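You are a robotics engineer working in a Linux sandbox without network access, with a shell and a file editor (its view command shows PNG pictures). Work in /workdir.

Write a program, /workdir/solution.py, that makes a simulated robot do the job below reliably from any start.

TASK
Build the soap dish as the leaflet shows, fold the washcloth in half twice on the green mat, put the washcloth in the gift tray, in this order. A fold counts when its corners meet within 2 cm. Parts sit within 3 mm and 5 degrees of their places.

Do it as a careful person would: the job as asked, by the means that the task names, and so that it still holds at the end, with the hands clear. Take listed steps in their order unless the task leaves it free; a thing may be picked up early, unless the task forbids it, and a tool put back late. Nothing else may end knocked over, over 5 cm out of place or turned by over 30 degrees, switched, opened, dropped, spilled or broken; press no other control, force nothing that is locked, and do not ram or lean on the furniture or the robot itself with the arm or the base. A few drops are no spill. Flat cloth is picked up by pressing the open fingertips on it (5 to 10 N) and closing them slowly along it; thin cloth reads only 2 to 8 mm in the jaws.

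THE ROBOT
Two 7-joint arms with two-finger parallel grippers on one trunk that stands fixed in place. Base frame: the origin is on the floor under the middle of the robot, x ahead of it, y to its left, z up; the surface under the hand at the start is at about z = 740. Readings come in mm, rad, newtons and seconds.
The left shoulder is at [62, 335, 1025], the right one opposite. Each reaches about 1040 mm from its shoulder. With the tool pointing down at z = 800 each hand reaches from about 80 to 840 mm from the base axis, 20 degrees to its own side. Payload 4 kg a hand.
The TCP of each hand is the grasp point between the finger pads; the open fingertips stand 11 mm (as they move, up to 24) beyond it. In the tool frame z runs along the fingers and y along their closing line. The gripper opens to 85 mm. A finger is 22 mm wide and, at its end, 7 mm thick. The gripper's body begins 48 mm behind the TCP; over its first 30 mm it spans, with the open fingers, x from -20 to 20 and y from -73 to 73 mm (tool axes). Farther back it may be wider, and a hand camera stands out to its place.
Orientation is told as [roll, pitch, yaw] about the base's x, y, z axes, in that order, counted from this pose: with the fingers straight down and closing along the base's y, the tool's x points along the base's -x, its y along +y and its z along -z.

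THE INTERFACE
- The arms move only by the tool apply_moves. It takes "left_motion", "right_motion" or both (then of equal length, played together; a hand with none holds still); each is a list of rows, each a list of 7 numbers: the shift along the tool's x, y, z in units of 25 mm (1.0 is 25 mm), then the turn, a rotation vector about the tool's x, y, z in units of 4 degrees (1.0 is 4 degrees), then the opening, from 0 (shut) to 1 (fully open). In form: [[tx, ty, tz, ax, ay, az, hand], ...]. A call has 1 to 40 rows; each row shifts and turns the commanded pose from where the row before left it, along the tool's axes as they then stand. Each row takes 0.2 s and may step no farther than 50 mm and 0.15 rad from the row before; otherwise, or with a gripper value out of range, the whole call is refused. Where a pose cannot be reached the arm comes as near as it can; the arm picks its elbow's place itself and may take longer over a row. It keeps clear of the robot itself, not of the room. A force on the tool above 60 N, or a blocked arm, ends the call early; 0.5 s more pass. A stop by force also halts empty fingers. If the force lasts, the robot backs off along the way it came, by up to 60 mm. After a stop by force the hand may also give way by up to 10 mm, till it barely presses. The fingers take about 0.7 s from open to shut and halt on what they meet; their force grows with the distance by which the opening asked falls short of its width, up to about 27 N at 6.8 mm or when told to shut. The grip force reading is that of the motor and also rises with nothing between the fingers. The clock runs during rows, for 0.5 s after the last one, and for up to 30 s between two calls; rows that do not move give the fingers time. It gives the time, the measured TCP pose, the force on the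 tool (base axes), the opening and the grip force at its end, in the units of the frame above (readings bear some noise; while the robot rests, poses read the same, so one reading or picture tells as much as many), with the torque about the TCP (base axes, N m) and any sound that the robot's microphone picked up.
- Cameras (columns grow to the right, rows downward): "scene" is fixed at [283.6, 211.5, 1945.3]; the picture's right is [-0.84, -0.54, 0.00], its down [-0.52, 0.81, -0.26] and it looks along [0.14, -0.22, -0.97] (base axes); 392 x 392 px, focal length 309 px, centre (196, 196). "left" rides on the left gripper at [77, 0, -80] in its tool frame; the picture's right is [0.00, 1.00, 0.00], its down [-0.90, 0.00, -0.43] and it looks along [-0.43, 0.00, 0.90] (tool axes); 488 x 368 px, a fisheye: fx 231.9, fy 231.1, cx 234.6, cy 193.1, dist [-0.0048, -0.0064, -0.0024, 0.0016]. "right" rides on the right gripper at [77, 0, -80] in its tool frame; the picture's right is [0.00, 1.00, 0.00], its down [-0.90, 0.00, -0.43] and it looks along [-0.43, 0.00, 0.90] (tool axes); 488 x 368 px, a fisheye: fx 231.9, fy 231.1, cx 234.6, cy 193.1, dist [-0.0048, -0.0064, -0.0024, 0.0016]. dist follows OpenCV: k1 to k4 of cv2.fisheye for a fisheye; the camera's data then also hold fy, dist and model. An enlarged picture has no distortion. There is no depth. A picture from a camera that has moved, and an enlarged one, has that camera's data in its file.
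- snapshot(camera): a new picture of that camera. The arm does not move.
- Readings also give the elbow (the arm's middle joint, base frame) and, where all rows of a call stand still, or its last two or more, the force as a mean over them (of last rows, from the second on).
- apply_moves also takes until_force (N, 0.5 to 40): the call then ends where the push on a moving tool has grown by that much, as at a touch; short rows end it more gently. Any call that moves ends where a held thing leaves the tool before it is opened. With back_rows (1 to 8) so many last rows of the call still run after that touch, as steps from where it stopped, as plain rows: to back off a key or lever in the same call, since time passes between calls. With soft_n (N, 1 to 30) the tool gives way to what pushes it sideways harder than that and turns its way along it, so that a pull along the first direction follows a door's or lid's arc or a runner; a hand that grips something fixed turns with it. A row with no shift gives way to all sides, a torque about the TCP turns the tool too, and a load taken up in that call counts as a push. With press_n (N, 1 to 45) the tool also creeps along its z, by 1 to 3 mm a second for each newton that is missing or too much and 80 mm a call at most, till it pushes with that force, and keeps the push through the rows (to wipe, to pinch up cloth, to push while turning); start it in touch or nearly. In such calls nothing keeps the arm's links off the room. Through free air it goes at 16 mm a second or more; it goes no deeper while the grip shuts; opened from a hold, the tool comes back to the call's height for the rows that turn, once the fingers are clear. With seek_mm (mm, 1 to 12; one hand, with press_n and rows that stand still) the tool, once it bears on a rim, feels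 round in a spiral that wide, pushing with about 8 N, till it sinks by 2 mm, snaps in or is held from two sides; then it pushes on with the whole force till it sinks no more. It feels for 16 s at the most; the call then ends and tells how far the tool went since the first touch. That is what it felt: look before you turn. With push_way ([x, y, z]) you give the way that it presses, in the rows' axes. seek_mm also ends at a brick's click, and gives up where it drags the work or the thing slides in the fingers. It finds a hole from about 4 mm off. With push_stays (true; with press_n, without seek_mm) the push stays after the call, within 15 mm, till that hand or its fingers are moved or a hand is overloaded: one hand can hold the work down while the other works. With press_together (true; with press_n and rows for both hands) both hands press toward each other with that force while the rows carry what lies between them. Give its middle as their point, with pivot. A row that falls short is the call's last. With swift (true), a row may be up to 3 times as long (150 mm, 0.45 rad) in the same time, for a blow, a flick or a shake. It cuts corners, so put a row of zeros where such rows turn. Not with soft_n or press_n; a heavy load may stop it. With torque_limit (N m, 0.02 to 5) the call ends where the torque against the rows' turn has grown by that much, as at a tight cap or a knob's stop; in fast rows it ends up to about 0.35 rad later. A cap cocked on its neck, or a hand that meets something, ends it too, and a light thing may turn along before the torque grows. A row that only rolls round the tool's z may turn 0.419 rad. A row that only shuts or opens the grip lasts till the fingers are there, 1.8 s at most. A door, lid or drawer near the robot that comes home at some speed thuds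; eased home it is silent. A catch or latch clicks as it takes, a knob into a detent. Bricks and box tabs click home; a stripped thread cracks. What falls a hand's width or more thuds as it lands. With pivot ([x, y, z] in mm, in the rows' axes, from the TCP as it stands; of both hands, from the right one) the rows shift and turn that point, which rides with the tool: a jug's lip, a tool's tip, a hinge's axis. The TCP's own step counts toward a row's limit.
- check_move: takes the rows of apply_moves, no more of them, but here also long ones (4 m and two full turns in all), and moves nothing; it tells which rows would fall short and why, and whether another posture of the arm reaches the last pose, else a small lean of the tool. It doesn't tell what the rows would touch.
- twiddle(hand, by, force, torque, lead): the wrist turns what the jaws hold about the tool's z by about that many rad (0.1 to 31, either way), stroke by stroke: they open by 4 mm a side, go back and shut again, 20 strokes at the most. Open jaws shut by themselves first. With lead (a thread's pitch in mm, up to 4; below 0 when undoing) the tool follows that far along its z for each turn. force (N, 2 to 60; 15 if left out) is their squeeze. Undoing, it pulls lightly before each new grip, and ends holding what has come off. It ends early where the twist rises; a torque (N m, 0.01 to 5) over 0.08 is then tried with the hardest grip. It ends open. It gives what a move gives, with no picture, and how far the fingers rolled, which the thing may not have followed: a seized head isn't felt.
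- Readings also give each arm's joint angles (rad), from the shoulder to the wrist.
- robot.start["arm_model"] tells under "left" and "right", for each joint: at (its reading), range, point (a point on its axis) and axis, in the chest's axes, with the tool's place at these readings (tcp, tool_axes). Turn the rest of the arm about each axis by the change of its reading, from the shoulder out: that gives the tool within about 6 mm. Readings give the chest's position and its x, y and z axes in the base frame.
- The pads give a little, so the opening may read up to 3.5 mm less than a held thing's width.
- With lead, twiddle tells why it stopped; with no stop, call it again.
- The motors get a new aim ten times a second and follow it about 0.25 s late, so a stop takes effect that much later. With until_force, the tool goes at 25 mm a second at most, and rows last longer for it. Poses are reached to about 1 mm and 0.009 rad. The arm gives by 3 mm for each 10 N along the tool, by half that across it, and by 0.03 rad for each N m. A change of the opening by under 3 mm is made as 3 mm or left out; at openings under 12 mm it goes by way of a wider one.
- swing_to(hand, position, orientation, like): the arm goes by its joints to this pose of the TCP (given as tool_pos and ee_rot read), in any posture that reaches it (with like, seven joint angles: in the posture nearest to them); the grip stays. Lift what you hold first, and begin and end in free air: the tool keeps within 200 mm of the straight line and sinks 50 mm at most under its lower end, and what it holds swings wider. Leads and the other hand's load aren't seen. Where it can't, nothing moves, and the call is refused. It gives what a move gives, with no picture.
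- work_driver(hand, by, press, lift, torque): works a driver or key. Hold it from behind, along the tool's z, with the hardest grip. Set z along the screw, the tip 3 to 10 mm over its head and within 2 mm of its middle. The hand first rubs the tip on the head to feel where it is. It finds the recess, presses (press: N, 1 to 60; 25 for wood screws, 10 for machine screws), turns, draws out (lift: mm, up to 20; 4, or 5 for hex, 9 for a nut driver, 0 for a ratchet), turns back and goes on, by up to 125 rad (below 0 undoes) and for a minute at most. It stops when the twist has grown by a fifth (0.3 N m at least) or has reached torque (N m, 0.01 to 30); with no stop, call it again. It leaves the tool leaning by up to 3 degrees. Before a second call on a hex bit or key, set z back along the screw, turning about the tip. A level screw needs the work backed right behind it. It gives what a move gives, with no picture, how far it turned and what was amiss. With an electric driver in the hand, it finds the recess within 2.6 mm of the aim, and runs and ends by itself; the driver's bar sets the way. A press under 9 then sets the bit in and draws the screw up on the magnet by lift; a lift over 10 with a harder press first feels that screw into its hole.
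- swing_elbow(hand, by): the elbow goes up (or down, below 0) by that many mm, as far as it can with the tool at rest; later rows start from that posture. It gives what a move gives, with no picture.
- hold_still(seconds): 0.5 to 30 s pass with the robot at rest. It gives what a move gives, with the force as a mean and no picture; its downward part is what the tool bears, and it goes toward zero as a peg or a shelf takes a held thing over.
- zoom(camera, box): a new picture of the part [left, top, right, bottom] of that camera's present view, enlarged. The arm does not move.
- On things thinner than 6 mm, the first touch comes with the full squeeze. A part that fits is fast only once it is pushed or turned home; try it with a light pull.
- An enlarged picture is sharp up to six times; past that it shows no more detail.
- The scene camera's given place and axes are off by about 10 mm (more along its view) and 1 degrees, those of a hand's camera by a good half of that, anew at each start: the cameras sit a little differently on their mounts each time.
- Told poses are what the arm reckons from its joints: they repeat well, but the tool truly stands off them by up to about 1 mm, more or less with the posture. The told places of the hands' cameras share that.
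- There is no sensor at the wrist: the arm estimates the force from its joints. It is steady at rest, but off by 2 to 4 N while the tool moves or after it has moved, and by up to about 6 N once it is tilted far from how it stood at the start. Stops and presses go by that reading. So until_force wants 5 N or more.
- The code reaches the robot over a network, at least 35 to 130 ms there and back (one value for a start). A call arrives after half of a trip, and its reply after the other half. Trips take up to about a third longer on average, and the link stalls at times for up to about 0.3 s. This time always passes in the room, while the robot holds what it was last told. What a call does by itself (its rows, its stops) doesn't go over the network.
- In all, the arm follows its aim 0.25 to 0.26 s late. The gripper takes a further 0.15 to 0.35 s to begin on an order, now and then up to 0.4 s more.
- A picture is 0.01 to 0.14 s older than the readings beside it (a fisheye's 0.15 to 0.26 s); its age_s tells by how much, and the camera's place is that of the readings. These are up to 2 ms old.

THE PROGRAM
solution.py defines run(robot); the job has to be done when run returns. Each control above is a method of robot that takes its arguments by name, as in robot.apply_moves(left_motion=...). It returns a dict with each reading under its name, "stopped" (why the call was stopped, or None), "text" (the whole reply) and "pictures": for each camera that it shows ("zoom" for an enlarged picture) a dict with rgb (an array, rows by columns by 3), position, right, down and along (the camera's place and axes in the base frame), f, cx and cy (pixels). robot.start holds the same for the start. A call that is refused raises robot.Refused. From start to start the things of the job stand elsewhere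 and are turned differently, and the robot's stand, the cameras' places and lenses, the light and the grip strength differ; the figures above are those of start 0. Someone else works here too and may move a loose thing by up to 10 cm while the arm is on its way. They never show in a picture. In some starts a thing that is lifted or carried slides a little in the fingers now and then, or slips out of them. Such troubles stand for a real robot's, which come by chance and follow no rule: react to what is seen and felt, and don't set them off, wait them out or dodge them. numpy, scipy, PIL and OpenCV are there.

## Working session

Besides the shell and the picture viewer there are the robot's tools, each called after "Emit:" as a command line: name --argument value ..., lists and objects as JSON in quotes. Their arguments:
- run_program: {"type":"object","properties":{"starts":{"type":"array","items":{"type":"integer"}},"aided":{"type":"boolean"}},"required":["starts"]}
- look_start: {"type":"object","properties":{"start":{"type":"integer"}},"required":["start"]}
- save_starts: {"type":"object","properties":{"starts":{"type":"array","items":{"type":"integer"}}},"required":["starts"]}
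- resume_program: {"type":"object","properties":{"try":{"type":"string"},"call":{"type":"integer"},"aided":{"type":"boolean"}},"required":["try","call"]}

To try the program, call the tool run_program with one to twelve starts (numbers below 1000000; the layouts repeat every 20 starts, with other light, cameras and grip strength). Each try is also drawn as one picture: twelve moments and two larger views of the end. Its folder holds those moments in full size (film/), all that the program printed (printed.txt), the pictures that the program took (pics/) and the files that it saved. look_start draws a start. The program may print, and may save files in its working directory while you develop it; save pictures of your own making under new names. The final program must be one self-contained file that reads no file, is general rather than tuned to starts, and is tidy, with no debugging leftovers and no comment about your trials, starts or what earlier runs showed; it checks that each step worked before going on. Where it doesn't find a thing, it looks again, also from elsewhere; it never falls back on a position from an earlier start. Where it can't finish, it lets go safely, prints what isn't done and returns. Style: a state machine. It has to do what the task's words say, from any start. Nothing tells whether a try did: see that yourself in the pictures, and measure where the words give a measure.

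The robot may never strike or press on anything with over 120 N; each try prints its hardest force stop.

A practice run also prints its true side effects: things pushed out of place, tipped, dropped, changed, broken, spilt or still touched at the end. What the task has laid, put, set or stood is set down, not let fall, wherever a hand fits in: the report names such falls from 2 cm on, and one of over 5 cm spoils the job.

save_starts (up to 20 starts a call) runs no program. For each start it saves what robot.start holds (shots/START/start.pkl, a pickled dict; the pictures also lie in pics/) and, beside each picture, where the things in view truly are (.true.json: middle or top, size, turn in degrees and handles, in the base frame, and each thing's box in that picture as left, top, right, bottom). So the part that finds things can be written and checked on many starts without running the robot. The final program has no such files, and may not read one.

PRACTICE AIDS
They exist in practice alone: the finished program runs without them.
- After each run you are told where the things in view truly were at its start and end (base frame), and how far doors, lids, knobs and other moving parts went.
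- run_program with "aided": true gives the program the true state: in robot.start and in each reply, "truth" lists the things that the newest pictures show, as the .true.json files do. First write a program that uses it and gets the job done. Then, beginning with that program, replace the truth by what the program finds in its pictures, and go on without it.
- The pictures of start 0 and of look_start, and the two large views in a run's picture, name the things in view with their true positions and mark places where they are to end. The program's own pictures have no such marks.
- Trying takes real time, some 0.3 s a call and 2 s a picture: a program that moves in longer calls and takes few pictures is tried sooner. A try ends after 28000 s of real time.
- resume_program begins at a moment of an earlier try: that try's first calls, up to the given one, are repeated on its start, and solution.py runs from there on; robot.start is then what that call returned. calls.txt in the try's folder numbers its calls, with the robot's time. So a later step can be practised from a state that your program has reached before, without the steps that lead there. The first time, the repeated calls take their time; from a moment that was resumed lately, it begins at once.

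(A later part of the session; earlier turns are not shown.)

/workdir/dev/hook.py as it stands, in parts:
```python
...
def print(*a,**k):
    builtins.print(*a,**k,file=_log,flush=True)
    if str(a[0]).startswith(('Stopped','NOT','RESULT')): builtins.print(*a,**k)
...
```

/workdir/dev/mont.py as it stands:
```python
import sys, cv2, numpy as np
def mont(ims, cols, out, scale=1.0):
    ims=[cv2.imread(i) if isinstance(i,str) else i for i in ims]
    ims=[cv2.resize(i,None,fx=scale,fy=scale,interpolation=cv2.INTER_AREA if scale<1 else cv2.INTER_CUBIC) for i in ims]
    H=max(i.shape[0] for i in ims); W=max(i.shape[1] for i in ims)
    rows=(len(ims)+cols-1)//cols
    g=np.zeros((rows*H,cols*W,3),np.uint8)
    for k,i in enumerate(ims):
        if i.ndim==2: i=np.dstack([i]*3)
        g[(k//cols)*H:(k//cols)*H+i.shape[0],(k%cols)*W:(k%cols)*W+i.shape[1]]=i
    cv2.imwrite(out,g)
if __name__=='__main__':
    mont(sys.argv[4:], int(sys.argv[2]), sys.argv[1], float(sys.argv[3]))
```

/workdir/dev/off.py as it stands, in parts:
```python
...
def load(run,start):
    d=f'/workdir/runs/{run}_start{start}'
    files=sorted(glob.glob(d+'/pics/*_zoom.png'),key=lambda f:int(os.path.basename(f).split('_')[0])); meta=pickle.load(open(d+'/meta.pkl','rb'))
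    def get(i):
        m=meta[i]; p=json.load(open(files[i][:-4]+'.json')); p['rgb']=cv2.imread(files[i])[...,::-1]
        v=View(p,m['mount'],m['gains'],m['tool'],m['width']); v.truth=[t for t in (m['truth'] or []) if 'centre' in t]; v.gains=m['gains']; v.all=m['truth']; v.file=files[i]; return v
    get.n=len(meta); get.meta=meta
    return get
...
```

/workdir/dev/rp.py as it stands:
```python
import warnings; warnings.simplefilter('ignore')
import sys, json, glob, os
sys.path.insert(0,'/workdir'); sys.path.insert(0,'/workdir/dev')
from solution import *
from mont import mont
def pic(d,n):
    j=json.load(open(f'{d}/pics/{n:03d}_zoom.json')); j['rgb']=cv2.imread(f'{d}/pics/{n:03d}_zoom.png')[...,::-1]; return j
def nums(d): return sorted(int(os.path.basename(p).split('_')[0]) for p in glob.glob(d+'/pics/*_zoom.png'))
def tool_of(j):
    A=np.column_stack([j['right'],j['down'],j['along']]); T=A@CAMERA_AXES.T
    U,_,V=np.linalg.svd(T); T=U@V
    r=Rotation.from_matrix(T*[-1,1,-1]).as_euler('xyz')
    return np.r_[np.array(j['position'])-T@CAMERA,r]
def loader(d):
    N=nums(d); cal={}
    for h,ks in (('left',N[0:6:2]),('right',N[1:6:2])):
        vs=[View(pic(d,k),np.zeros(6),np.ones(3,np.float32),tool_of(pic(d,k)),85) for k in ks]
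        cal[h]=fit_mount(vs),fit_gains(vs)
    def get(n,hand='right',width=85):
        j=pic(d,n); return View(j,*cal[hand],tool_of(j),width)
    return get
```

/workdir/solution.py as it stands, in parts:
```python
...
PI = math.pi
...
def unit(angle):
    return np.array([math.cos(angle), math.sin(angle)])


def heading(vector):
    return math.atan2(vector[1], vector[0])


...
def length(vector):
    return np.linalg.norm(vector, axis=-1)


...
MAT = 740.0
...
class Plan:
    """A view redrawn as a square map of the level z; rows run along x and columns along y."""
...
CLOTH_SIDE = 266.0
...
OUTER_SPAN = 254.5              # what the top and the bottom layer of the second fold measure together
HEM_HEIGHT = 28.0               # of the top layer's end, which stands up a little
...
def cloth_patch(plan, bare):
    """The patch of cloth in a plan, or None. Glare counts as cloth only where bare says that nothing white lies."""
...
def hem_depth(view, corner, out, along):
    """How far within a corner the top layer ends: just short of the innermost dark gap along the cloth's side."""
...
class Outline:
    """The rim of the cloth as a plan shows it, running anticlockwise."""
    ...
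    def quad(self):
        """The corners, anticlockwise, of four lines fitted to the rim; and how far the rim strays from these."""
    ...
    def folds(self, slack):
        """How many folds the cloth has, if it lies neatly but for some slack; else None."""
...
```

Emit:
run_program --starts '[313,317,331,332,333,334,335,336,337,338,339,340]'

```text
start 313: the program ran to its end; ended at 430 s after 244 calls; force stops 0; side effects: none; picture: runs/071_start313/film.png
truly, at the start (base frame, mm): soap dish frame middle [374.0, -292.0, 748.0], turned -117.0 degrees; wooden slat middle [528.0, -210.0, 754.0], turned -180.0 degrees; wooden slat middle [528.0, -248.0, 754.0], turned -180.0 degrees; wooden slat middle [528.0, -286.0, 754.0], turned -180.0 degrees; wooden slat middle [528.0, -324.0, 754.0], turned -180.0 degrees; wooden slat middle [528.0, -362.0, 754.0], turned -180.0 degrees; wooden slat middle [528.0, -400.0, 754.0], turned -180.0 degrees; violet soap bar middle [621.0, -305.0, 757.0], turned -90.0 degrees; washcloth middle [547.0, 229.0, 761.0], its own corners [[601.0, 184.0, 743.0], [501.0, 229.0, 743.0], [453.0, 320.0, 750.0], [668.0, 263.0, 745.0]], 39% lying open; green mat top [684.0, -80.0, 740.0], turned 90.0 degrees; gift tray top [574.0, -305.0, 745.0], turned -90.0 degrees; gift tray middle [574.0, -305.0, 752.0], turned -90.0 degrees
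truly, at the end (base frame, mm): soap dish frame middle [374.0, -293.0, 748.0], turned -117.0 degrees; wooden slat middle [404.0, -235.0, 759.0], turned 153.0 degrees; wooden slat middle [391.0, -258.0, 759.0], turned 153.0 degrees; wooden slat middle [344.0, -351.0, 759.0], turned 153.0 degrees; wooden slat middle [356.0, -327.0, 759.0], turned 153.0 degrees; wooden slat middle [368.0, -304.0, 759.0], turned 152.0 degrees; wooden slat middle [380.0, -282.0, 759.0], turned 153.0 degrees; violet soap bar middle [375.0, -292.0, 780.0], turned -117.0 degrees; washcloth middle [589.0, -276.0, 757.0], its own corners [[533.0, -322.0, 748.0], [525.0, -329.0, 776.0], [529.0, -336.0, 754.0], [531.0, -334.0, 748.0]], 26% lying open; green mat top [684.0, -80.0, 740.0], turned 90.0 degrees; gift tray top [574.0, -305.0, 745.0], turned -90.0 degrees; gift tray middle [574.0, -305.0, 752.0], turned -90.0 degrees; wing nut middle [611.0, -650.0, 758.0], turned -180.0 degrees
Done: build the soap dish
Done: fold the washcloth twice
Done: put the washcloth in the tray

start 317: the program ran to its end; ended at 536 s after 317 calls; force stops 0; side effects: none; picture: runs/071_start317/film.png
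truly, at the start (base frame, mm): soap dish frame middle [482.0, -249.0, 748.0], turned -85.0 degrees; wooden slat middle [645.0, -165.0, 754.0], turned 178.0 degrees; wooden slat middle [644.0, -203.0, 754.0], turned 178.0 degrees; wooden slat middle [642.0, -241.0, 754.0], turned 178.0 degrees; wooden slat middle [640.0, -279.0, 754.0], turned 178.0 degrees; wooden slat middle [639.0, -317.0, 754.0], turned 178.0 degrees; wooden slat middle [637.0, -355.0, 754.0], turned 178.0 degrees; violet soap bar middle [734.0, -263.0, 757.0], turned -92.0 degrees; washcloth middle [647.0, 306.0, 759.0], its own corners [[665.0, 233.0, 743.0], [591.0, 329.0, 743.0], [610.0, 424.0, 744.0], [752.0, 248.0, 744.0]], 37% lying open; green mat top [784.0, -30.0, 740.0], turned 90.0 degrees; gift tray top [687.0, -262.0, 745.0], turned -92.0 degrees; gift tray middle [687.0, -262.0, 752.0], turned -92.0 degrees
truly, at the end (base frame, mm): soap dish frame middle [482.0, -248.0, 748.0], turned -85.0 degrees; wooden slat middle [481.0, -236.0, 759.0], turned -175.0 degrees; wooden slat middle [483.0, -261.0, 759.0], turned -175.0 degrees; wooden slat middle [479.0, -209.0, 759.0], turned -175.0 degrees; wooden slat middle [477.0, -184.0, 759.0], turned -175.0 degrees; wooden slat middle [488.0, -313.0, 759.0], turned -175.0 degrees; wooden slat middle [485.0, -287.0, 759.0], turned -175.0 degrees; violet soap bar middle [481.0, -248.0, 780.0], turned -85.0 degrees; washcloth middle [705.0, -233.0, 757.0], its own corners [[645.0, -280.0, 748.0], [639.0, -287.0, 774.0], [643.0, -294.0, 754.0], [646.0, -293.0, 749.0]], 27% lying open; green mat top [784.0, -30.0, 740.0], turned 90.0 degrees; gift tray top [687.0, -262.0, 745.0], turned -92.0 degrees
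Done: build the soap dish
Done: fold the washcloth twice
Done: put the washcloth in the tray

start 331: the program ran to its end; ended at 1029 s after 520 calls; force stops 0; side effects: none; picture: runs/071_start331/film.png
truly, at the start (base frame, mm): soap dish frame middle [338.0, -264.0, 748.0], turned -81.0 degrees; wooden slat middle [478.0, -260.0, 754.0], turned 180.0 degrees; wooden slat middle [478.0, -298.0, 754.0], turned 180.0 degrees; wooden slat middle [478.0, -336.0, 754.0], turned 180.0 degrees; wooden slat middle [478.0, -374.0, 754.0], turned 180.0 degrees; wooden slat middle [478.0, -412.0, 754.0], turned 180.0 degrees; wooden slat middle [478.0, -450.0, 754.0], turned 180.0 degrees; violet soap bar middle [571.0, -355.0, 757.0], turned -90.0 degrees; washcloth middle [455.0, 195.0, 759.0], its own corners [[515.0, 155.0, 743.0], [397.0, 172.0, 744.0], [344.0, 257.0, 745.0], [568.0, 236.0, 744.0]], 38% lying open; green mat top [634.0, -130.0, 740.0], turned 90.0 degrees; gift tray top [524.0, -355.0, 745.0], turned -90.0 degrees; gift tray middle [524.0, -355.0, 752.0], turned -90.0 degrees; wing nut middle [561.0, -700.0, 758.0], turned 180.0 degrees; wing nut middle [561.0, -750.0, 758.0], turned 180.0 degrees; short wall middle [709.0, -700.0, 773.0], turned 180.0 degrees; leaflet middle [785.0, -50.0, 873.0], turned -85.0 degrees
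truly, at the end (base frame, mm): soap dish frame middle [337.0, -265.0, 748.0], turned -82.0 degrees; wooden slat middle [336.0, -252.0, 759.0], turned -172.0 degrees; wooden slat middle [343.0, -303.0, 759.0], turned -172.0 degrees; wooden slat middle [346.0, -329.0, 759.0], turned -172.0 degrees; wooden slat middle [332.0, -226.0, 759.0], turned -172.0 degrees; wooden slat middle [339.0, -277.0, 759.0], turned -172.0 degrees; wooden slat middle [329.0, -200.0, 759.0], turned -172.0 degrees; violet soap bar middle [337.0, -264.0, 780.0], turned 98.0 degrees; washcloth middle [537.0, -324.0, 757.0], its own corners [[482.0, -389.0, 749.0], [479.0, -380.0, 748.0], [481.0, -382.0, 774.0], [483.0, -394.0, 753.0]], 27% lying open; green mat top [634.0, -130.0, 740.0], turned 90.0 degrees; gift tray top [524.0, -355.0, 745.0], turned -90.0 degrees; gift tray middle [524.0, -355.0, 752.0], turned -90.0 degrees
Done: build the soap dish
Done: fold the washcloth twice
Done: put the washcloth in the tray

start 332: the program ran to its end; ended at 891 s after 482 calls; force stops 0; side effects: none; picture: runs/071_start332/film.png
truly, at the start (base frame, mm): soap dish frame middle [420.0, -295.0, 748.0], turned -84.0 degrees; wooden slat middle [740.0, -215.0, 754.0], turned 95.0 degrees; wooden slat middle [702.0, -218.0, 754.0], turned 95.0 degrees; wooden slat middle [664.0, -221.0, 754.0], turned 95.0 degrees; wooden slat middle [626.0, -225.0, 754.0], turned 95.0 degrees; wooden slat middle [588.0, -228.0, 754.0], turned 95.0 degrees; wooden slat middle [551.0, -231.0, 754.0], turned 95.0 degrees; violet soap bar middle [653.0, -316.0, 757.0], turned -175.0 degrees; washcloth middle [608.0, 115.0, 761.0], its own corners [[644.0, 52.0, 743.0], [566.0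, 126.0, 743.0], [558.0, 240.0, 747.0], [733.0, 107.0, 745.0]], 40% lying open; green mat top [734.0, -180.0, 740.0], turned 90.0 degrees; gift tray top [649.0, -269.0, 745.0], turned -175.0 degrees; gift tray middle [649.0, -269.0, 752.0], turned -175.0 degrees
truly, at the end (base frame, mm): soap dish frame middle [420.0, -294.0, 748.0], turned -83.0 degrees; wooden slat middle [428.0, -359.0, 759.0], turned -174.0 degrees; wooden slat middle [416.0, -256.0, 759.0], turned 7.0 degrees; wooden slat middle [425.0, -333.0, 759.0], turned 6.0 degrees; wooden slat middle [421.0, -307.0, 759.0], turned 7.0 degrees; wooden slat middle [413.0, -230.0, 759.0], turned 7.0 degrees; wooden slat middle [419.0, -282.0, 759.0], turned 7.0 degrees; violet soap bar middle [421.0, -295.0, 780.0], turned 96.0 degrees; washcloth middle [673.0, -249.0, 757.0], its own corners [[616.0, -313.0, 748.0], [628.0, -320.0, 750.0], [622.0, -319.0, 762.0], [619.0, -312.0, 769.0]], 27% lying open; green mat top [734.0, -180.0, 740.0], turned 90.0 degrees; gift tray top [649.0, -269.0, 745.0], turned -175.0 degrees; gift tray middle [649.0, -269.0, 752.0], turned -175.0 degrees
Done: build the soap dish
Done: fold the washcloth twice
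Done: put the washcloth in the tray

start 333: the program ran to its end; ended at 427 s after 261 calls; force stops 0; side effects: none; picture: runs/071_start333/film.png
truly, at the start (base frame, mm): soap dish frame middle [374.0, -292.0, 748.0], turned -117.0 degrees; wooden slat middle [528.0, -210.0, 754.0], turned -180.0 degrees; wooden slat middle [528.0, -248.0, 754.0], turned -180.0 degrees; wooden slat middle [528.0, -286.0, 754.0], turned -180.0 degrees; wooden slat middle [528.0, -324.0, 754.0], turned -180.0 degrees; wooden slat middle [528.0, -362.0, 754.0], turned -180.0 degrees; wooden slat middle [528.0, -400.0, 754.0], turned -180.0 degrees; violet soap bar middle [621.0, -305.0, 757.0], turned -90.0 degrees; washcloth middle [547.0, 229.0, 761.0], its own corners [[601.0, 184.0, 743.0], [501.0, 229.0, 743.0], [453.0, 320.0, 750.0], [668.0, 263.0, 745.0]], 39% lying open; green mat top [684.0, -80.0, 740.0], turned 90.0 degrees; gift tray top [574.0, -305.0, 745.0], turned -90.0 degrees; gift tray middle [574.0, -305.0, 752.0], turned -90.0 degrees
truly, at the end (base frame, mm): soap dish frame middle [375.0, -290.0, 748.0], turned -117.0 degrees; wooden slat middle [394.0, -255.0, 759.0], turned 152.0 degrees; wooden slat middle [357.0, -324.0, 759.0], turned 153.0 degrees; wooden slat middle [346.0, -347.0, 759.0], turned 152.0 degrees; wooden slat middle [369.0, -301.0, 759.0], turned 153.0 degrees; wooden slat middle [381.0, -278.0, 759.0], turned 153.0 degrees; wooden slat middle [405.0, -232.0, 759.0], turned 152.0 degrees; violet soap bar middle [375.0, -289.0, 780.0], turned -117.0 degrees; washcloth middle [591.0, -274.0, 757.0], its own corners [[534.0, -325.0, 748.0], [529.0, -330.0, 773.0], [530.0, -336.0, 755.0], [534.0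, -338.0, 748.0]], 27% lying open; green mat top [684.0, -80.0, 740.0], turned 90.0 degrees; gift tray top [574.0, -305.0, 745.0], turned -90.0 degrees; gift tray middle [574.0, -305.0, 752.0], turned -90.0 degrees; wing nut middle [611.0, -650.0, 758.0], turned -180.0 degrees
Done: build the soap dish
Done: fold the washcloth twice
Done: put the washcloth in the tray

start 334: the program ran to its end; ended at 702 s after 369 calls; force stops 0; side effects: none; picture: runs/071_start334/film.png
truly, at the start (base frame, mm): soap dish frame middle [377.0, -307.0, 748.0], turned 67.0 degrees; wooden slat middle [667.0, -502.0, 754.0], turned 11.0 degrees; wooden slat middle [660.0, -465.0, 754.0], turned 11.0 degrees; wooden slat middle [653.0, -427.0, 754.0], turned 11.0 degrees; wooden slat middle [646.0, -390.0, 754.0], turned 11.0 degrees; wooden slat middle [639.0, -352.0, 754.0], turned 11.0 degrees; wooden slat middle [632.0, -315.0, 754.0], turned 11.0 degrees; violet soap bar middle [558.0, -426.0, 757.0], turned 101.0 degrees; washcloth middle [492.0, 148.0, 760.0], its own corners [[525.0, 86.0, 743.0], [447.0, 159.0, 743.0], [440.0, 275.0, 748.0], [615.0, 151.0, 745.0]], 41% lying open; green mat top [684.0, -180.0, 740.0], turned 90.0 degrees; gift tray top [604.0, -417.0, 745.0], turned 101.0 degrees; gift tray middle [604.0, -417.0, 752.0], turned 101.0 degrees; leaflet middle [906.0, -95.0, 873.0], turned -80.0 degrees
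truly, at the end (base frame, mm): soap dish frame middle [377.0, -306.0, 748.0], turned 67.0 degrees; wooden slat middle [352.0, -366.0, 759.0], turned 157.0 degrees; wooden slat middle [393.0, -270.0, 759.0], turned -24.0 degrees; wooden slat middle [372.0, -318.0, 759.0], turned -23.0 degrees; wooden slat middle [362.0, -342.0, 759.0], turned -23.0 degrees; wooden slat middle [383.0, -294.0, 759.0], turned -23.0 degrees; wooden slat middle [404.0, -247.0, 759.0], turned -23.0 degrees; violet soap bar middle [379.0, -305.0, 780.0], turned -113.0 degrees; washcloth middle [614.0, -382.0, 757.0], its own corners [[569.0, -443.0, 748.0], [573.0, -452.0, 750.0], [566.0, -455.0, 754.0], [561.0, -451.0, 770.0]], 28% lying open; green mat top [684.0, -180.0, 740.0], turned 90.0 degrees; gift tray top [605.0, -417.0, 745.0], turned 101.0 degrees; gift tray middle [605.0, -417.0, 752.0], turned 101.0 degrees
Done: build the soap dish
Done: fold the washcloth twice
Done: put the washcloth in the tray

start 335: the program ran to its end; ended at 1179 s after 543 calls; force stops 0; side effects: none; picture: runs/071_start335/film.png
truly, at the start (base frame, mm): soap dish frame middle [370.0, -263.0, 748.0], turned -112.0 degrees; wooden slat middle [526.0, -215.0, 754.0], turned 178.0 degrees; wooden slat middle [525.0, -253.0, 754.0], turned 178.0 degrees; wooden slat middle [524.0, -291.0, 754.0], turned 178.0 degrees; wooden slat middle [522.0, -329.0, 754.0], turned 178.0 degrees; wooden slat middle [521.0, -367.0, 754.0], turned 178.0 degrees; wooden slat middle [520.0, -405.0, 754.0], turned 178.0 degrees; violet soap bar middle [616.0, -313.0, 757.0], turned -92.0 degrees; washcloth middle [486.0, 221.0, 760.0], its own corners [[506.0, 152.0, 743.0], [423.0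, 248.0, 744.0], [451.0, 346.0, 743.0], [595.0, 173.0, 744.0]], 38% lying open; green mat top [684.0, -80.0, 740.0], turned 90.0 degrees; gift tray top [569.0, -312.0, 745.0], turned -92.0 degrees; gift tray middle [569.0, -312.0, 752.0], turned -92.0 degrees; wing nut middle [611.0, -650.0, 758.0], turned -180.0 degrees; wing nut middle [611.0, -700.0, 758.0], turned -180.0 degrees; short wall middle [759.0, -650.0, 773.0], turned -180.0 degrees; short wall middle [759.0, -700.0, 773.0], turned -180.0 degrees
truly, at the end (base frame, mm): soap dish frame middle [369.0, -265.0, 748.0], turned -112.0 degrees; wooden slat middle [345.0, -326.0, 759.0], turned 158.0 degrees; wooden slat middle [393.0, -204.0, 759.0], turned 158.0 degrees; wooden slat middle [374.0, -253.0, 759.0], turned 158.0 degrees; wooden slat middle [383.0, -229.0, 759.0], turned 158.0 degrees; wooden slat middle [354.0, -301.0, 759.0], turned 158.0 degrees; wooden slat middle [364.0, -277.0, 759.0], turned 158.0 degrees; violet soap bar middle [368.0, -265.0, 780.0], turned -112.0 degrees; washcloth middle [588.0, -280.0, 758.0], its own corners [[545.0, -315.0, 758.0], [537.0, -342.0, 760.0], [534.0, -342.0, 768.0], [521.0, -335.0, 781.0]], 27% lying open; green mat top [684.0, -80.0, 740.0], turned 90.0 degrees; gift tray top [569.0, -312.0, 745.0], turned -92.0 degrees; gift tray middle [569.0, -312.0, 752.0], turned -92.0 degrees; wing nut middle [611.0, -650.0, 758.0], turned -180.0 degrees
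Done: build the soap dish
Done: fold the washcloth twice
Done: put the washcloth in the tray

start 336: the program ran to its end; ended at 1048 s after 503 calls; force stops 0; side effects: none; picture: runs/071_start336/film.png
truly, at the start (base frame, mm): soap dish frame middle [487.0, -182.0, 748.0], turned -77.0 degrees; wooden slat middle [629.0, -168.0, 754.0], turned -178.0 degrees; wooden slat middle [630.0, -206.0, 754.0], turned -178.0 degrees; wooden slat middle [632.0, -244.0, 754.0], turned -178.0 degrees; wooden slat middle [633.0, -282.0, 754.0], turned -178.0 degrees; wooden slat middle [634.0, -320.0, 754.0], turned -178.0 degrees; wooden slat middle [636.0, -358.0, 754.0], turned -178.0 degrees; violet soap bar middle [725.0, -259.0, 757.0], turned -88.0 degrees; washcloth middle [637.0, 291.0, 759.0], its own corners [[693.0, 246.0, 743.0], [592.0, 282.0, 743.0], [544.0, 391.0, 748.0], [760.0, 331.0, 745.0]], 43% lying open; green mat top [784.0, -30.0, 740.0], turned 90.0 degrees; gift tray top [678.0, -261.0, 745.0], turned -88.0 degrees; gift tray middle [678.0, -261.0, 752.0], turned -88.0 degrees; wing nut middle [711.0, -600.0, 758.0], turned -180.0 degrees; wing nut middle [711.0, -650.0, 758.0], turned -180.0 degrees
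truly, at the end (base frame, mm): soap dish frame middle [486.0, -178.0, 748.0], turned -77.0 degrees; wooden slat middle [473.0, -115.0, 759.0], turned -168.0 degrees; wooden slat middle [478.0, -140.0, 759.0], turned -168.0 degrees; wooden slat middle [501.0, -241.0, 759.0], turned -168.0 degrees; wooden slat middle [495.0, -216.0, 759.0], turned -167.0 degrees; wooden slat middle [484.0, -165.0, 759.0], turned -168.0 degrees; wooden slat middle [489.0, -190.0, 759.0], turned -168.0 degrees; violet soap bar middle [486.0, -177.0, 780.0], turned -77.0 degrees; washcloth middle [691.0, -228.0, 757.0], its own corners [[635.0, -292.0, 750.0], [634.0, -281.0, 748.0], [630.0, -288.0, 770.0], [638.0, -297.0, 754.0]], 27% lying open; green mat top [784.0, -30.0, 740.0], turned 90.0 degrees; gift tray top [678.0, -261.0, 745.0], turned -88.0 degrees
Done: build the soap dish
NOT done: fold the washcloth twice
Done: put the washcloth in the tray

start 337: the program ran to its end; ended at 372 s after 228 calls; force stops 0; side effects: none; picture: runs/071_start337/film.png
truly, at the start (base frame, mm): soap dish frame middle [482.0, -249.0, 748.0], turned -85.0 degrees; wooden slat middle [645.0, -165.0, 754.0], turned 178.0 degrees; wooden slat middle [644.0, -203.0, 754.0], turned 178.0 degrees; wooden slat middle [642.0, -241.0, 754.0], turned 178.0 degrees; wooden slat middle [640.0, -279.0, 754.0], turned 178.0 degrees; wooden slat middle [639.0, -317.0, 754.0], turned 178.0 degrees; wooden slat middle [637.0, -355.0, 754.0], turned 178.0 degrees; violet soap bar middle [734.0, -263.0, 757.0], turned -92.0 degrees; washcloth middle [647.0, 306.0, 759.0], its own corners [[665.0, 233.0, 743.0], [591.0, 329.0, 743.0], [610.0, 424.0, 744.0], [752.0, 248.0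, 744.0]], 37% lying open; green mat top [784.0, -30.0, 740.0], turned 90.0 degrees; gift tray top [687.0, -262.0, 745.0], turned -92.0 degrees; gift tray middle [687.0, -262.0, 752.0], turned -92.0 degrees
truly, at the end (base frame, mm): soap dish frame middle [481.0, -251.0, 748.0], turned -85.0 degrees; wooden slat middle [482.0, -265.0, 759.0], turned -175.0 degrees; wooden slat middle [480.0, -239.0, 759.0], turned -175.0 degrees; wooden slat middle [476.0, -187.0, 759.0], turned -175.0 degrees; wooden slat middle [487.0, -317.0, 759.0], turned -175.0 degrees; wooden slat middle [485.0, -290.0, 759.0], turned -175.0 degrees; wooden slat middle [478.0, -213.0, 759.0], turned -175.0 degrees; violet soap bar middle [482.0, -250.0, 780.0], turned -85.0 degrees; washcloth middle [705.0, -229.0, 757.0], its own corners [[643.0, -276.0, 748.0], [637.0, -276.0, 775.0], [636.0, -287.0, 756.0], [642.0, -286.0, 752.0]], 27% lying open; green mat top [784.0, -30.0, 740.0], turned 90.0 degrees; gift tray top [687.0, -262.0, 745.0], turned -92.0 degrees
Done: build the soap dish
Done: fold the washcloth twice
Done: put the washcloth in the tray

start 338: the program ran to its end; ended at 983 s after 473 calls; force stops 0; side effects: none; picture: runs/071_start338/film.png
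truly, at the start (base frame, mm): soap dish frame middle [416.0, -390.0, 748.0], turned -91.0 degrees; wooden slat middle [538.0, -267.0, 754.0], turned -179.0 degrees; wooden slat middle [538.0, -305.0, 754.0], turned -179.0 degrees; wooden slat middle [538.0, -343.0, 754.0], turned -179.0 degrees; wooden slat middle [539.0, -381.0, 754.0], turned -179.0 degrees; wooden slat middle [539.0, -419.0, 754.0], turned -179.0 degrees; wooden slat middle [540.0, -457.0, 754.0], turned -179.0 degrees; violet soap bar middle [632.0, -361.0, 757.0], turned -89.0 degrees; washcloth middle [536.0, 154.0, 760.0], its own corners [[582.0, 102.0, 743.0], [490.0, 160.0, 743.0], [465.0, 269.0, 751.0], [663.0, 158.0, 744.0]], 41% lying open; green mat top [684.0, -130.0, 740.0], turned 90.0 degrees; gift tray top [585.0, -362.0, 745.0], turned -89.0 degrees; gift tray middle [585.0, -362.0, 752.0], turned -89.0 degrees; leaflet middle [833.0, -90.0, 873.0], turned -87.0 degrees
truly, at the end (base frame, mm): soap dish frame middle [416.0, -390.0, 748.0], turned -91.0 degrees; wooden slat middle [414.0, -429.0, 759.0], turned 179.0 degrees; wooden slat middle [416.0, -377.0, 759.0], turned 179.0 degrees; wooden slat middle [416.0, -403.0, 759.0], turned 179.0 degrees; wooden slat middle [417.0, -351.0, 759.0], turned 179.0 degrees; wooden slat middle [417.0, -324.0, 759.0], turned 179.0 degrees; wooden slat middle [415.0, -455.0, 759.0], turned 178.0 degrees; violet soap bar middle [416.0, -391.0, 780.0], turned -91.0 degrees; washcloth middle [606.0, -328.0, 757.0], its own corners [[541.0, -381.0, 767.0], [547.0, -395.0, 754.0], [546.0, -390.0, 750.0], [549.0, -379.0, 748.0]], 27% lying open; green mat top [684.0, -130.0, 740.0], turned 90.0 degrees; gift tray top [585.0, -362.0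, 745.0], turned -89.0 degrees; gift tray middle [585.0, -362.0, 752.0], turned -89.0 degrees
Done: build the soap dish
Done: fold the washcloth twice
Done: put the washcloth in the tray

start 339: the program ran to its end; ended at 380 s after 234 calls; force stops 0; side effects: none; picture: runs/071_start339/film.png
truly, at the start (base frame, mm): soap dish frame middle [478.0, -205.0, 748.0], turned 85.0 degrees; wooden slat middle [644.0, -160.0, 754.0], turned 179.0 degrees; wooden slat middle [643.0, -198.0, 754.0], turned 179.0 degrees; wooden slat middle [643.0, -236.0, 754.0], turned 179.0 degrees; wooden slat middle [642.0, -274.0, 754.0], turned 179.0 degrees; wooden slat middle [641.0, -312.0, 754.0], turned 179.0 degrees; wooden slat middle [641.0, -350.0, 754.0], turned 179.0 degrees; violet soap bar middle [735.0, -256.0, 757.0], turned -91.0 degrees; washcloth middle [668.0, 274.0, 760.0], its own corners [[707.0, 214.0, 743.0], [625.0, 284.0, 743.0], [612.0, 399.0, 751.0], [791.0, 275.0, 745.0]], 40% lying open; green mat top [784.0, -30.0, 740.0], turned 90.0 degrees; gift tray top [688.0, -256.0, 745.0], turned -91.0 degrees; gift tray middle [688.0, -256.0, 752.0], turned -91.0 degrees
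truly, at the end (base frame, mm): soap dish frame middle [477.0, -205.0, 748.0], turned 86.0 degrees; wooden slat middle [483.0, -140.0, 759.0], turned 176.0 degrees; wooden slat middle [476.0, -218.0, 759.0], turned 175.0 degrees; wooden slat middle [478.0, -192.0, 759.0], turned 175.0 degrees; wooden slat middle [480.0, -166.0, 759.0], turned 176.0 degrees; wooden slat middle [474.0, -244.0, 759.0], turned 175.0 degrees; wooden slat middle [472.0, -270.0, 759.0], turned 176.0 degrees; violet soap bar middle [477.0, -204.0, 780.0], turned -95.0 degrees; washcloth middle [704.0, -226.0, 757.0], its own corners [[644.0, -277.0, 748.0], [641.0, -280.0, 774.0], [643.0, -287.0, 755.0], [648.0, -287.0, 748.0]], 26% lying open; green mat top [784.0, -30.0, 740.0], turned 90.0 degrees; gift tray top [688.0, -256.0, 745.0], turned -91.0 degrees
Done: build the soap dish
Done: fold the washcloth twice
Done: put the washcloth in the tray

start 340: the program ran to its end; ended at 376 s after 228 calls; force stops 0; side effects: none; picture: runs/071_start340/film.png
truly, at the start (base frame, mm): soap dish frame middle [432.0, -258.0, 748.0], turned -102.0 degrees; wooden slat middle [583.0, -214.0, 754.0], turned -177.0 degrees; wooden slat middle [585.0, -252.0, 754.0], turned -177.0 degrees; wooden slat middle [587.0, -290.0, 754.0], turned -177.0 degrees; wooden slat middle [589.0, -328.0, 754.0], turned -177.0 degrees; wooden slat middle [591.0, -366.0, 754.0], turned -177.0 degrees; wooden slat middle [592.0, -404.0, 754.0], turned -177.0 degrees; violet soap bar middle [681.0, -305.0, 757.0], turned -87.0 degrees; washcloth middle [547.0, 248.0, 758.0], its own corners [[599.0, 202.0, 743.0], [500.0, 245.0, 743.0], [451.0, 346.0, 752.0], [683.0, 275.0,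 745.0]], 44% lying open; green mat top [734.0, -80.0, 740.0], turned 90.0 degrees; gift tray top [634.0, -307.0, 745.0], turned -87.0 degrees; gift tray middle [634.0, -307.0, 752.0], turned -87.0 degrees
truly, at the end (base frame, mm): soap dish frame middle [433.0, -256.0, 748.0], turned -102.0 degrees; wooden slat middle [447.0, -192.0, 759.0], turned 168.0 degrees; wooden slat middle [430.0, -268.0, 759.0], turned 168.0 degrees; wooden slat middle [436.0, -243.0, 759.0], turned 168.0 degrees; wooden slat middle [419.0, -319.0, 759.0], turned 168.0 degrees; wooden slat middle [441.0, -218.0, 759.0], turned 168.0 degrees; wooden slat middle [425.0, -294.0, 759.0], turned 168.0 degrees; violet soap bar middle [433.0, -255.0, 780.0], turned -102.0 degrees; washcloth middle [648.0, -277.0, 757.0], its own corners [[591.0, -332.0, 748.0], [587.0, -332.0, 775.0], [590.0, -341.0, 758.0], [593.0, -344.0, 750.0]], 27% lying open; green mat top [734.0, -80.0, 740.0], turned 90.0 degrees; gift tray top [634.0, -307.0, 745.0], turned -87.0 degrees; gift tray middle [634.0, -307.0, 752.0], turned -87.0 degrees
Done: build the soap dish
Done: fold the washcloth twice
Done: put the washcloth in the tray
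```

```bash
cd /workdir; cp solution.py dev/final_071.py; cat > /tmp/a.py <<'EOF'
import sys; sys.path.insert(0,'/workdir/dev')
from rp import *
from multiprocessing import Pool
np.set_printoptions(linewidth=200,suppress=True)
def one(st):
    d=f'/workdir/runs/071_start{st}'; g=loader(d); out=[f'== {st}']; last=None; pics=[]
    for n in nums(d)[10:]:
        j=json.load(open(f'{d}/pics/{n:03d}_zoom.json')); x,y,z=j['position']
        hand='left' if y>-60 else 'right'; tray=y<-200
        if abs(z-1085)<2.5 and j['f']>190:
            v=g(n,hand); plan=Plan(v,v.eye+[30,0,0],300,MAT+18+5*tray)
            p=cloth_patch(plan,(plan.xy[...,0]>x-170)&(plan.xy[...,1]>-150 if not tray else False))
            if p is None: continue
            o=Outline(plan,p); c,s=o.quad(); a=o.area/CLOTH_SIDE**2
            if a<0.29 and c is not None:
                last=o; out.append(f'{n} {"tray" if tray else "mat"} f{j["f"]:.0f} a{a:.3f} {o.folds(0)} {np.sort(length(c-np.roll(c,1,0))).round()} s{s:.1f} pale {o.pale}'); pics.append(n)
        elif abs(z-1010)<25 and j['f']>600 and last is not None:
            v=g(n,hand); c,_=last.quad(); corner,hem_end,_,fold_end=np.roll(c,-np.argmax(c@unit(-0.75*PI)),axis=0)
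            top=hem_depth(v,np.r_[corner,(745 if tray else 740)+HEM_HEIGHT],unit(heading(corner-fold_end)),unit(heading(corner-hem_end)))
            out[-1]+=f' | top {top:.1f} bot {2*length(corner-fold_end)-OUTER_SPAN-top:.1f}'; pics.append(n)
    return '\n'.join(out),[f'{d}/pics/{n:03d}_zoom.png' for n in pics]
if __name__=='__main__':
    S=[313,317,331,332,334,335,336,338]; R=dict(zip(S,Pool(2).map(one,S)))
    for t,_ in R.values(): print(t)
    mont(R[335][1][-3:]+R[313][1][-3:],3,'/workdir/v/a.png',0.8)
EOF
OMP_NUM_THREADS=1 python3 /tmp/a.py
```

```text
== 313
276 tray f199 a0.138 None [110. 111. 111. 119.] s36.6 pale True
277 tray f555 a0.252 2 [130. 131. 133. 138.] s4.9 pale False | top 11.7 bot 9.3
== 317
332 mat f199 a0.251 2 [128. 130. 133. 139.] s4.6 pale True | top 11.4 bot 11.1
352 tray f200 a0.086 None [ 23.  66. 124. 126.] s33.2 pale True
353 tray f556 a0.254 2 [130. 132. 132. 140.] s4.2 pale True | top 9.6 bot 15.3
== 331
268 mat f200 a0.253 2 [131. 131. 131. 139.] s3.7 pale True | top 18.4 bot 5.4
352 mat f200 a0.252 2 [129. 129. 132. 140.] s4.7 pale True | top 13.4 bot 11.5
370 tray f199 a0.248 None [128. 130. 133. 134.] s12.0 pale True
371 tray f554 a0.256 2 [130. 132. 132. 141.] s5.0 pale False | top 8.2 bot 19.7
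526 mat f199 a0.251 2 [129. 130. 132. 139.] s3.0 pale True | top 14.7 bot 8.9
548 mat f200 a0.251 2 [129. 129. 132. 139.] s3.9 pale True | top 14.7 bot 8.9
567 tray f200 a0.258 2 [130. 132. 134. 141.] s6.6 pale True | top 17.4 bot 9.9
== 332
376 mat f200 a0.251 2 [129. 130. 132. 139.] s3.5 pale False | top 16.7 bot 6.5
395 tray f200 a0.264 2 [132. 133. 135. 143.] s7.1 pale True | top 19.4 bot 12.7
484 mat f200 a0.259 2 [130. 132. 135. 141.] s4.6 pale False | top 13.8 bot 14.1
508 mat f201 a0.258 2 [130. 131. 135. 141.] s6.3 pale False | top 12.3 bot 14.2
526 tray f200 a0.262 2 [132. 133. 137. 139.] s4.6 pale True | top 10.6 bot 12.8
== 334
266 mat f200 a0.255 2 [130. 131. 132. 141.] s4.9 pale False | top 12.9 bot 14.4
285 tray f199 a0.261 2 [131. 133. 134. 142.] s5.2 pale False | top 20.9 bot 9.4
391 mat f199 a0.260 2 [132. 132. 135. 140.] s4.1 pale False | top 9.1 bot 16.7
409 tray f199 a0.270 2 [134. 135. 138. 144.] s6.2 pale False | top 14.8 bot 18.2
== 335
257 mat f200 a0.251 2 [128. 129. 132. 140.] s3.7 pale False | top 14.9 bot 10.9
277 tray f200 a0.261 2 [130. 133. 135. 142.] s6.2 pale True | top 20.4 bot 9.2
377 mat f199 a0.256 2 [131. 132. 135. 138.] s5.2 pale True | top 18.7 bot 3.1
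397 tray f199 a0.267 2 [133. 135. 136. 143.] s8.3 pale True | top 24.6 bot 6.0
575 mat f200 a0.261 2 [132. 134. 135. 139.] s6.9 pale False | top 14.3 bot 9.4
594 tray f199 a0.268 2 [132. 137. 139. 140.] s9.0 pale True
595 tray f556 a0.263 2 [131. 134. 137. 139.] s9.3 pale False | top 15.2 bot 8.7
== 336
244 mat f199 a0.250 2 [130. 130. 131. 139.] s4.0 pale True | top 17.4 bot 5.8
264 tray f199 a0.264 2 [129. 132. 137. 146.] s7.5 pale True | top 21.9 bot 16.1
355 mat f200 a0.254 2 [129. 131. 134. 139.] s5.6 pale True | top 16.9 bot 7.0
379 mat f198 a0.254 2 [129. 130. 134. 139.] s5.8 pale True | top 16.2 bot 7.8
398 tray f199 a0.270 2 [132. 134. 137. 147.] s5.9 pale True | top 15.7 bot 23.5
411 tray f200 a0.266 2 [133. 134. 134. 145.] s6.3 pale True
412 tray f556 a0.260 2 [132. 132. 133. 143.] s6.0 pale False
426 mat f199 a0.284 None [101. 116. 168. 215.] s17.9 pale True
508 mat f200 a0.255 2 [129. 131. 135. 138.] s3.1 pale True | top 15.7 bot 6.6
532 mat f199 a0.255 2 [129. 131. 134. 139.] s3.0 pale True | top 14.7 bot 8.4
551 tray f200 a0.267 2 [132. 134. 137. 144.] s6.5 pale True | top 13.2 bot 20.5
== 338
237 mat f200 a0.257 2 [132. 132. 133. 140.] s4.1 pale False | top 17.1 bot 8.6
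250 mat f199 a0.254 2 [130. 131. 132. 140.] s3.5 pale False
338 mat f199 a0.270 2 [133. 134. 136. 147.] s5.6 pale False | top 17.1 bot 21.6
356 mat f200 a0.270 2 [133. 138. 138. 143.] s7.4 pale False
503 mat f199 a0.261 2 [132. 133. 133. 141.] s4.7 pale False | top 14.1 bot 12.8
520 tray f200 a0.267 2 [133. 134. 136. 143.] s5.9 pale True | top 17.2 bot 15.2
```

View /workdir/v/a.png

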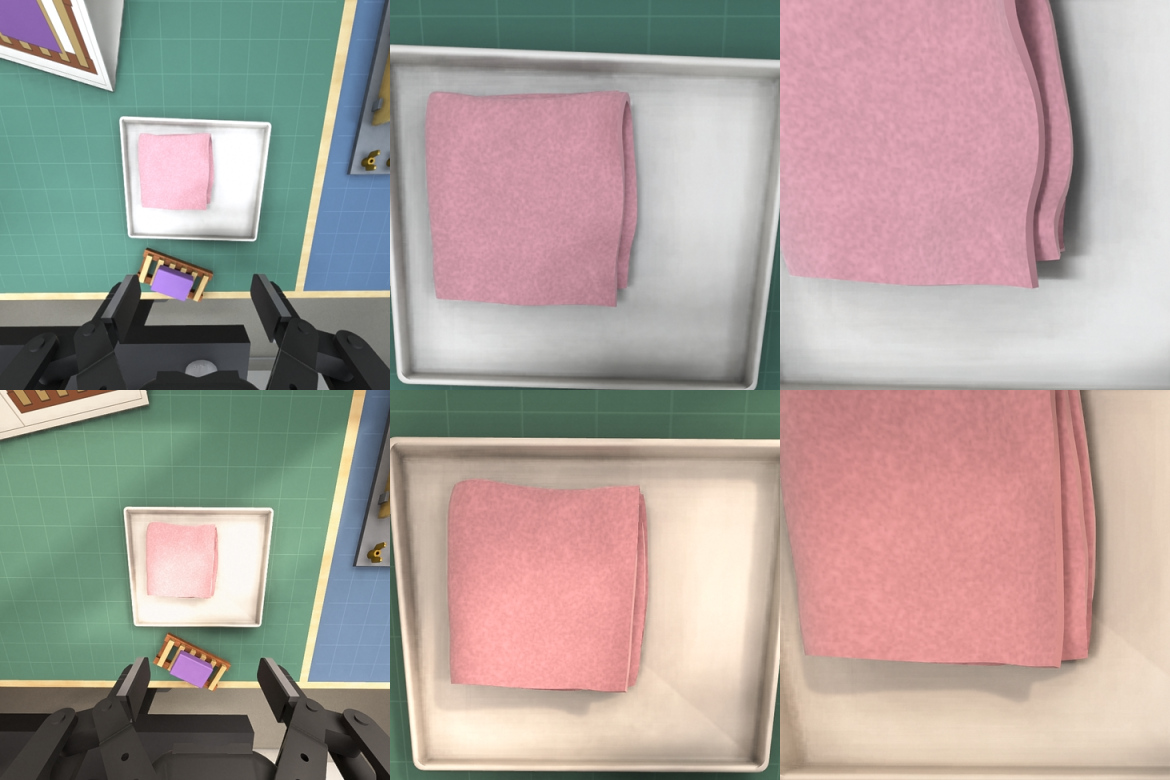

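```bash
cd /workdir && cmp solution.py dev/final_071.py && echo identical && python3 -c "import ast;ast.parse(open('solution.py').read());print('parses')" && wc -l solution.py && grep -nE "open\(|pickle|np\.load|imread|truth" solution.py | head
```

```text
identical
parses
1690 solution.py
```

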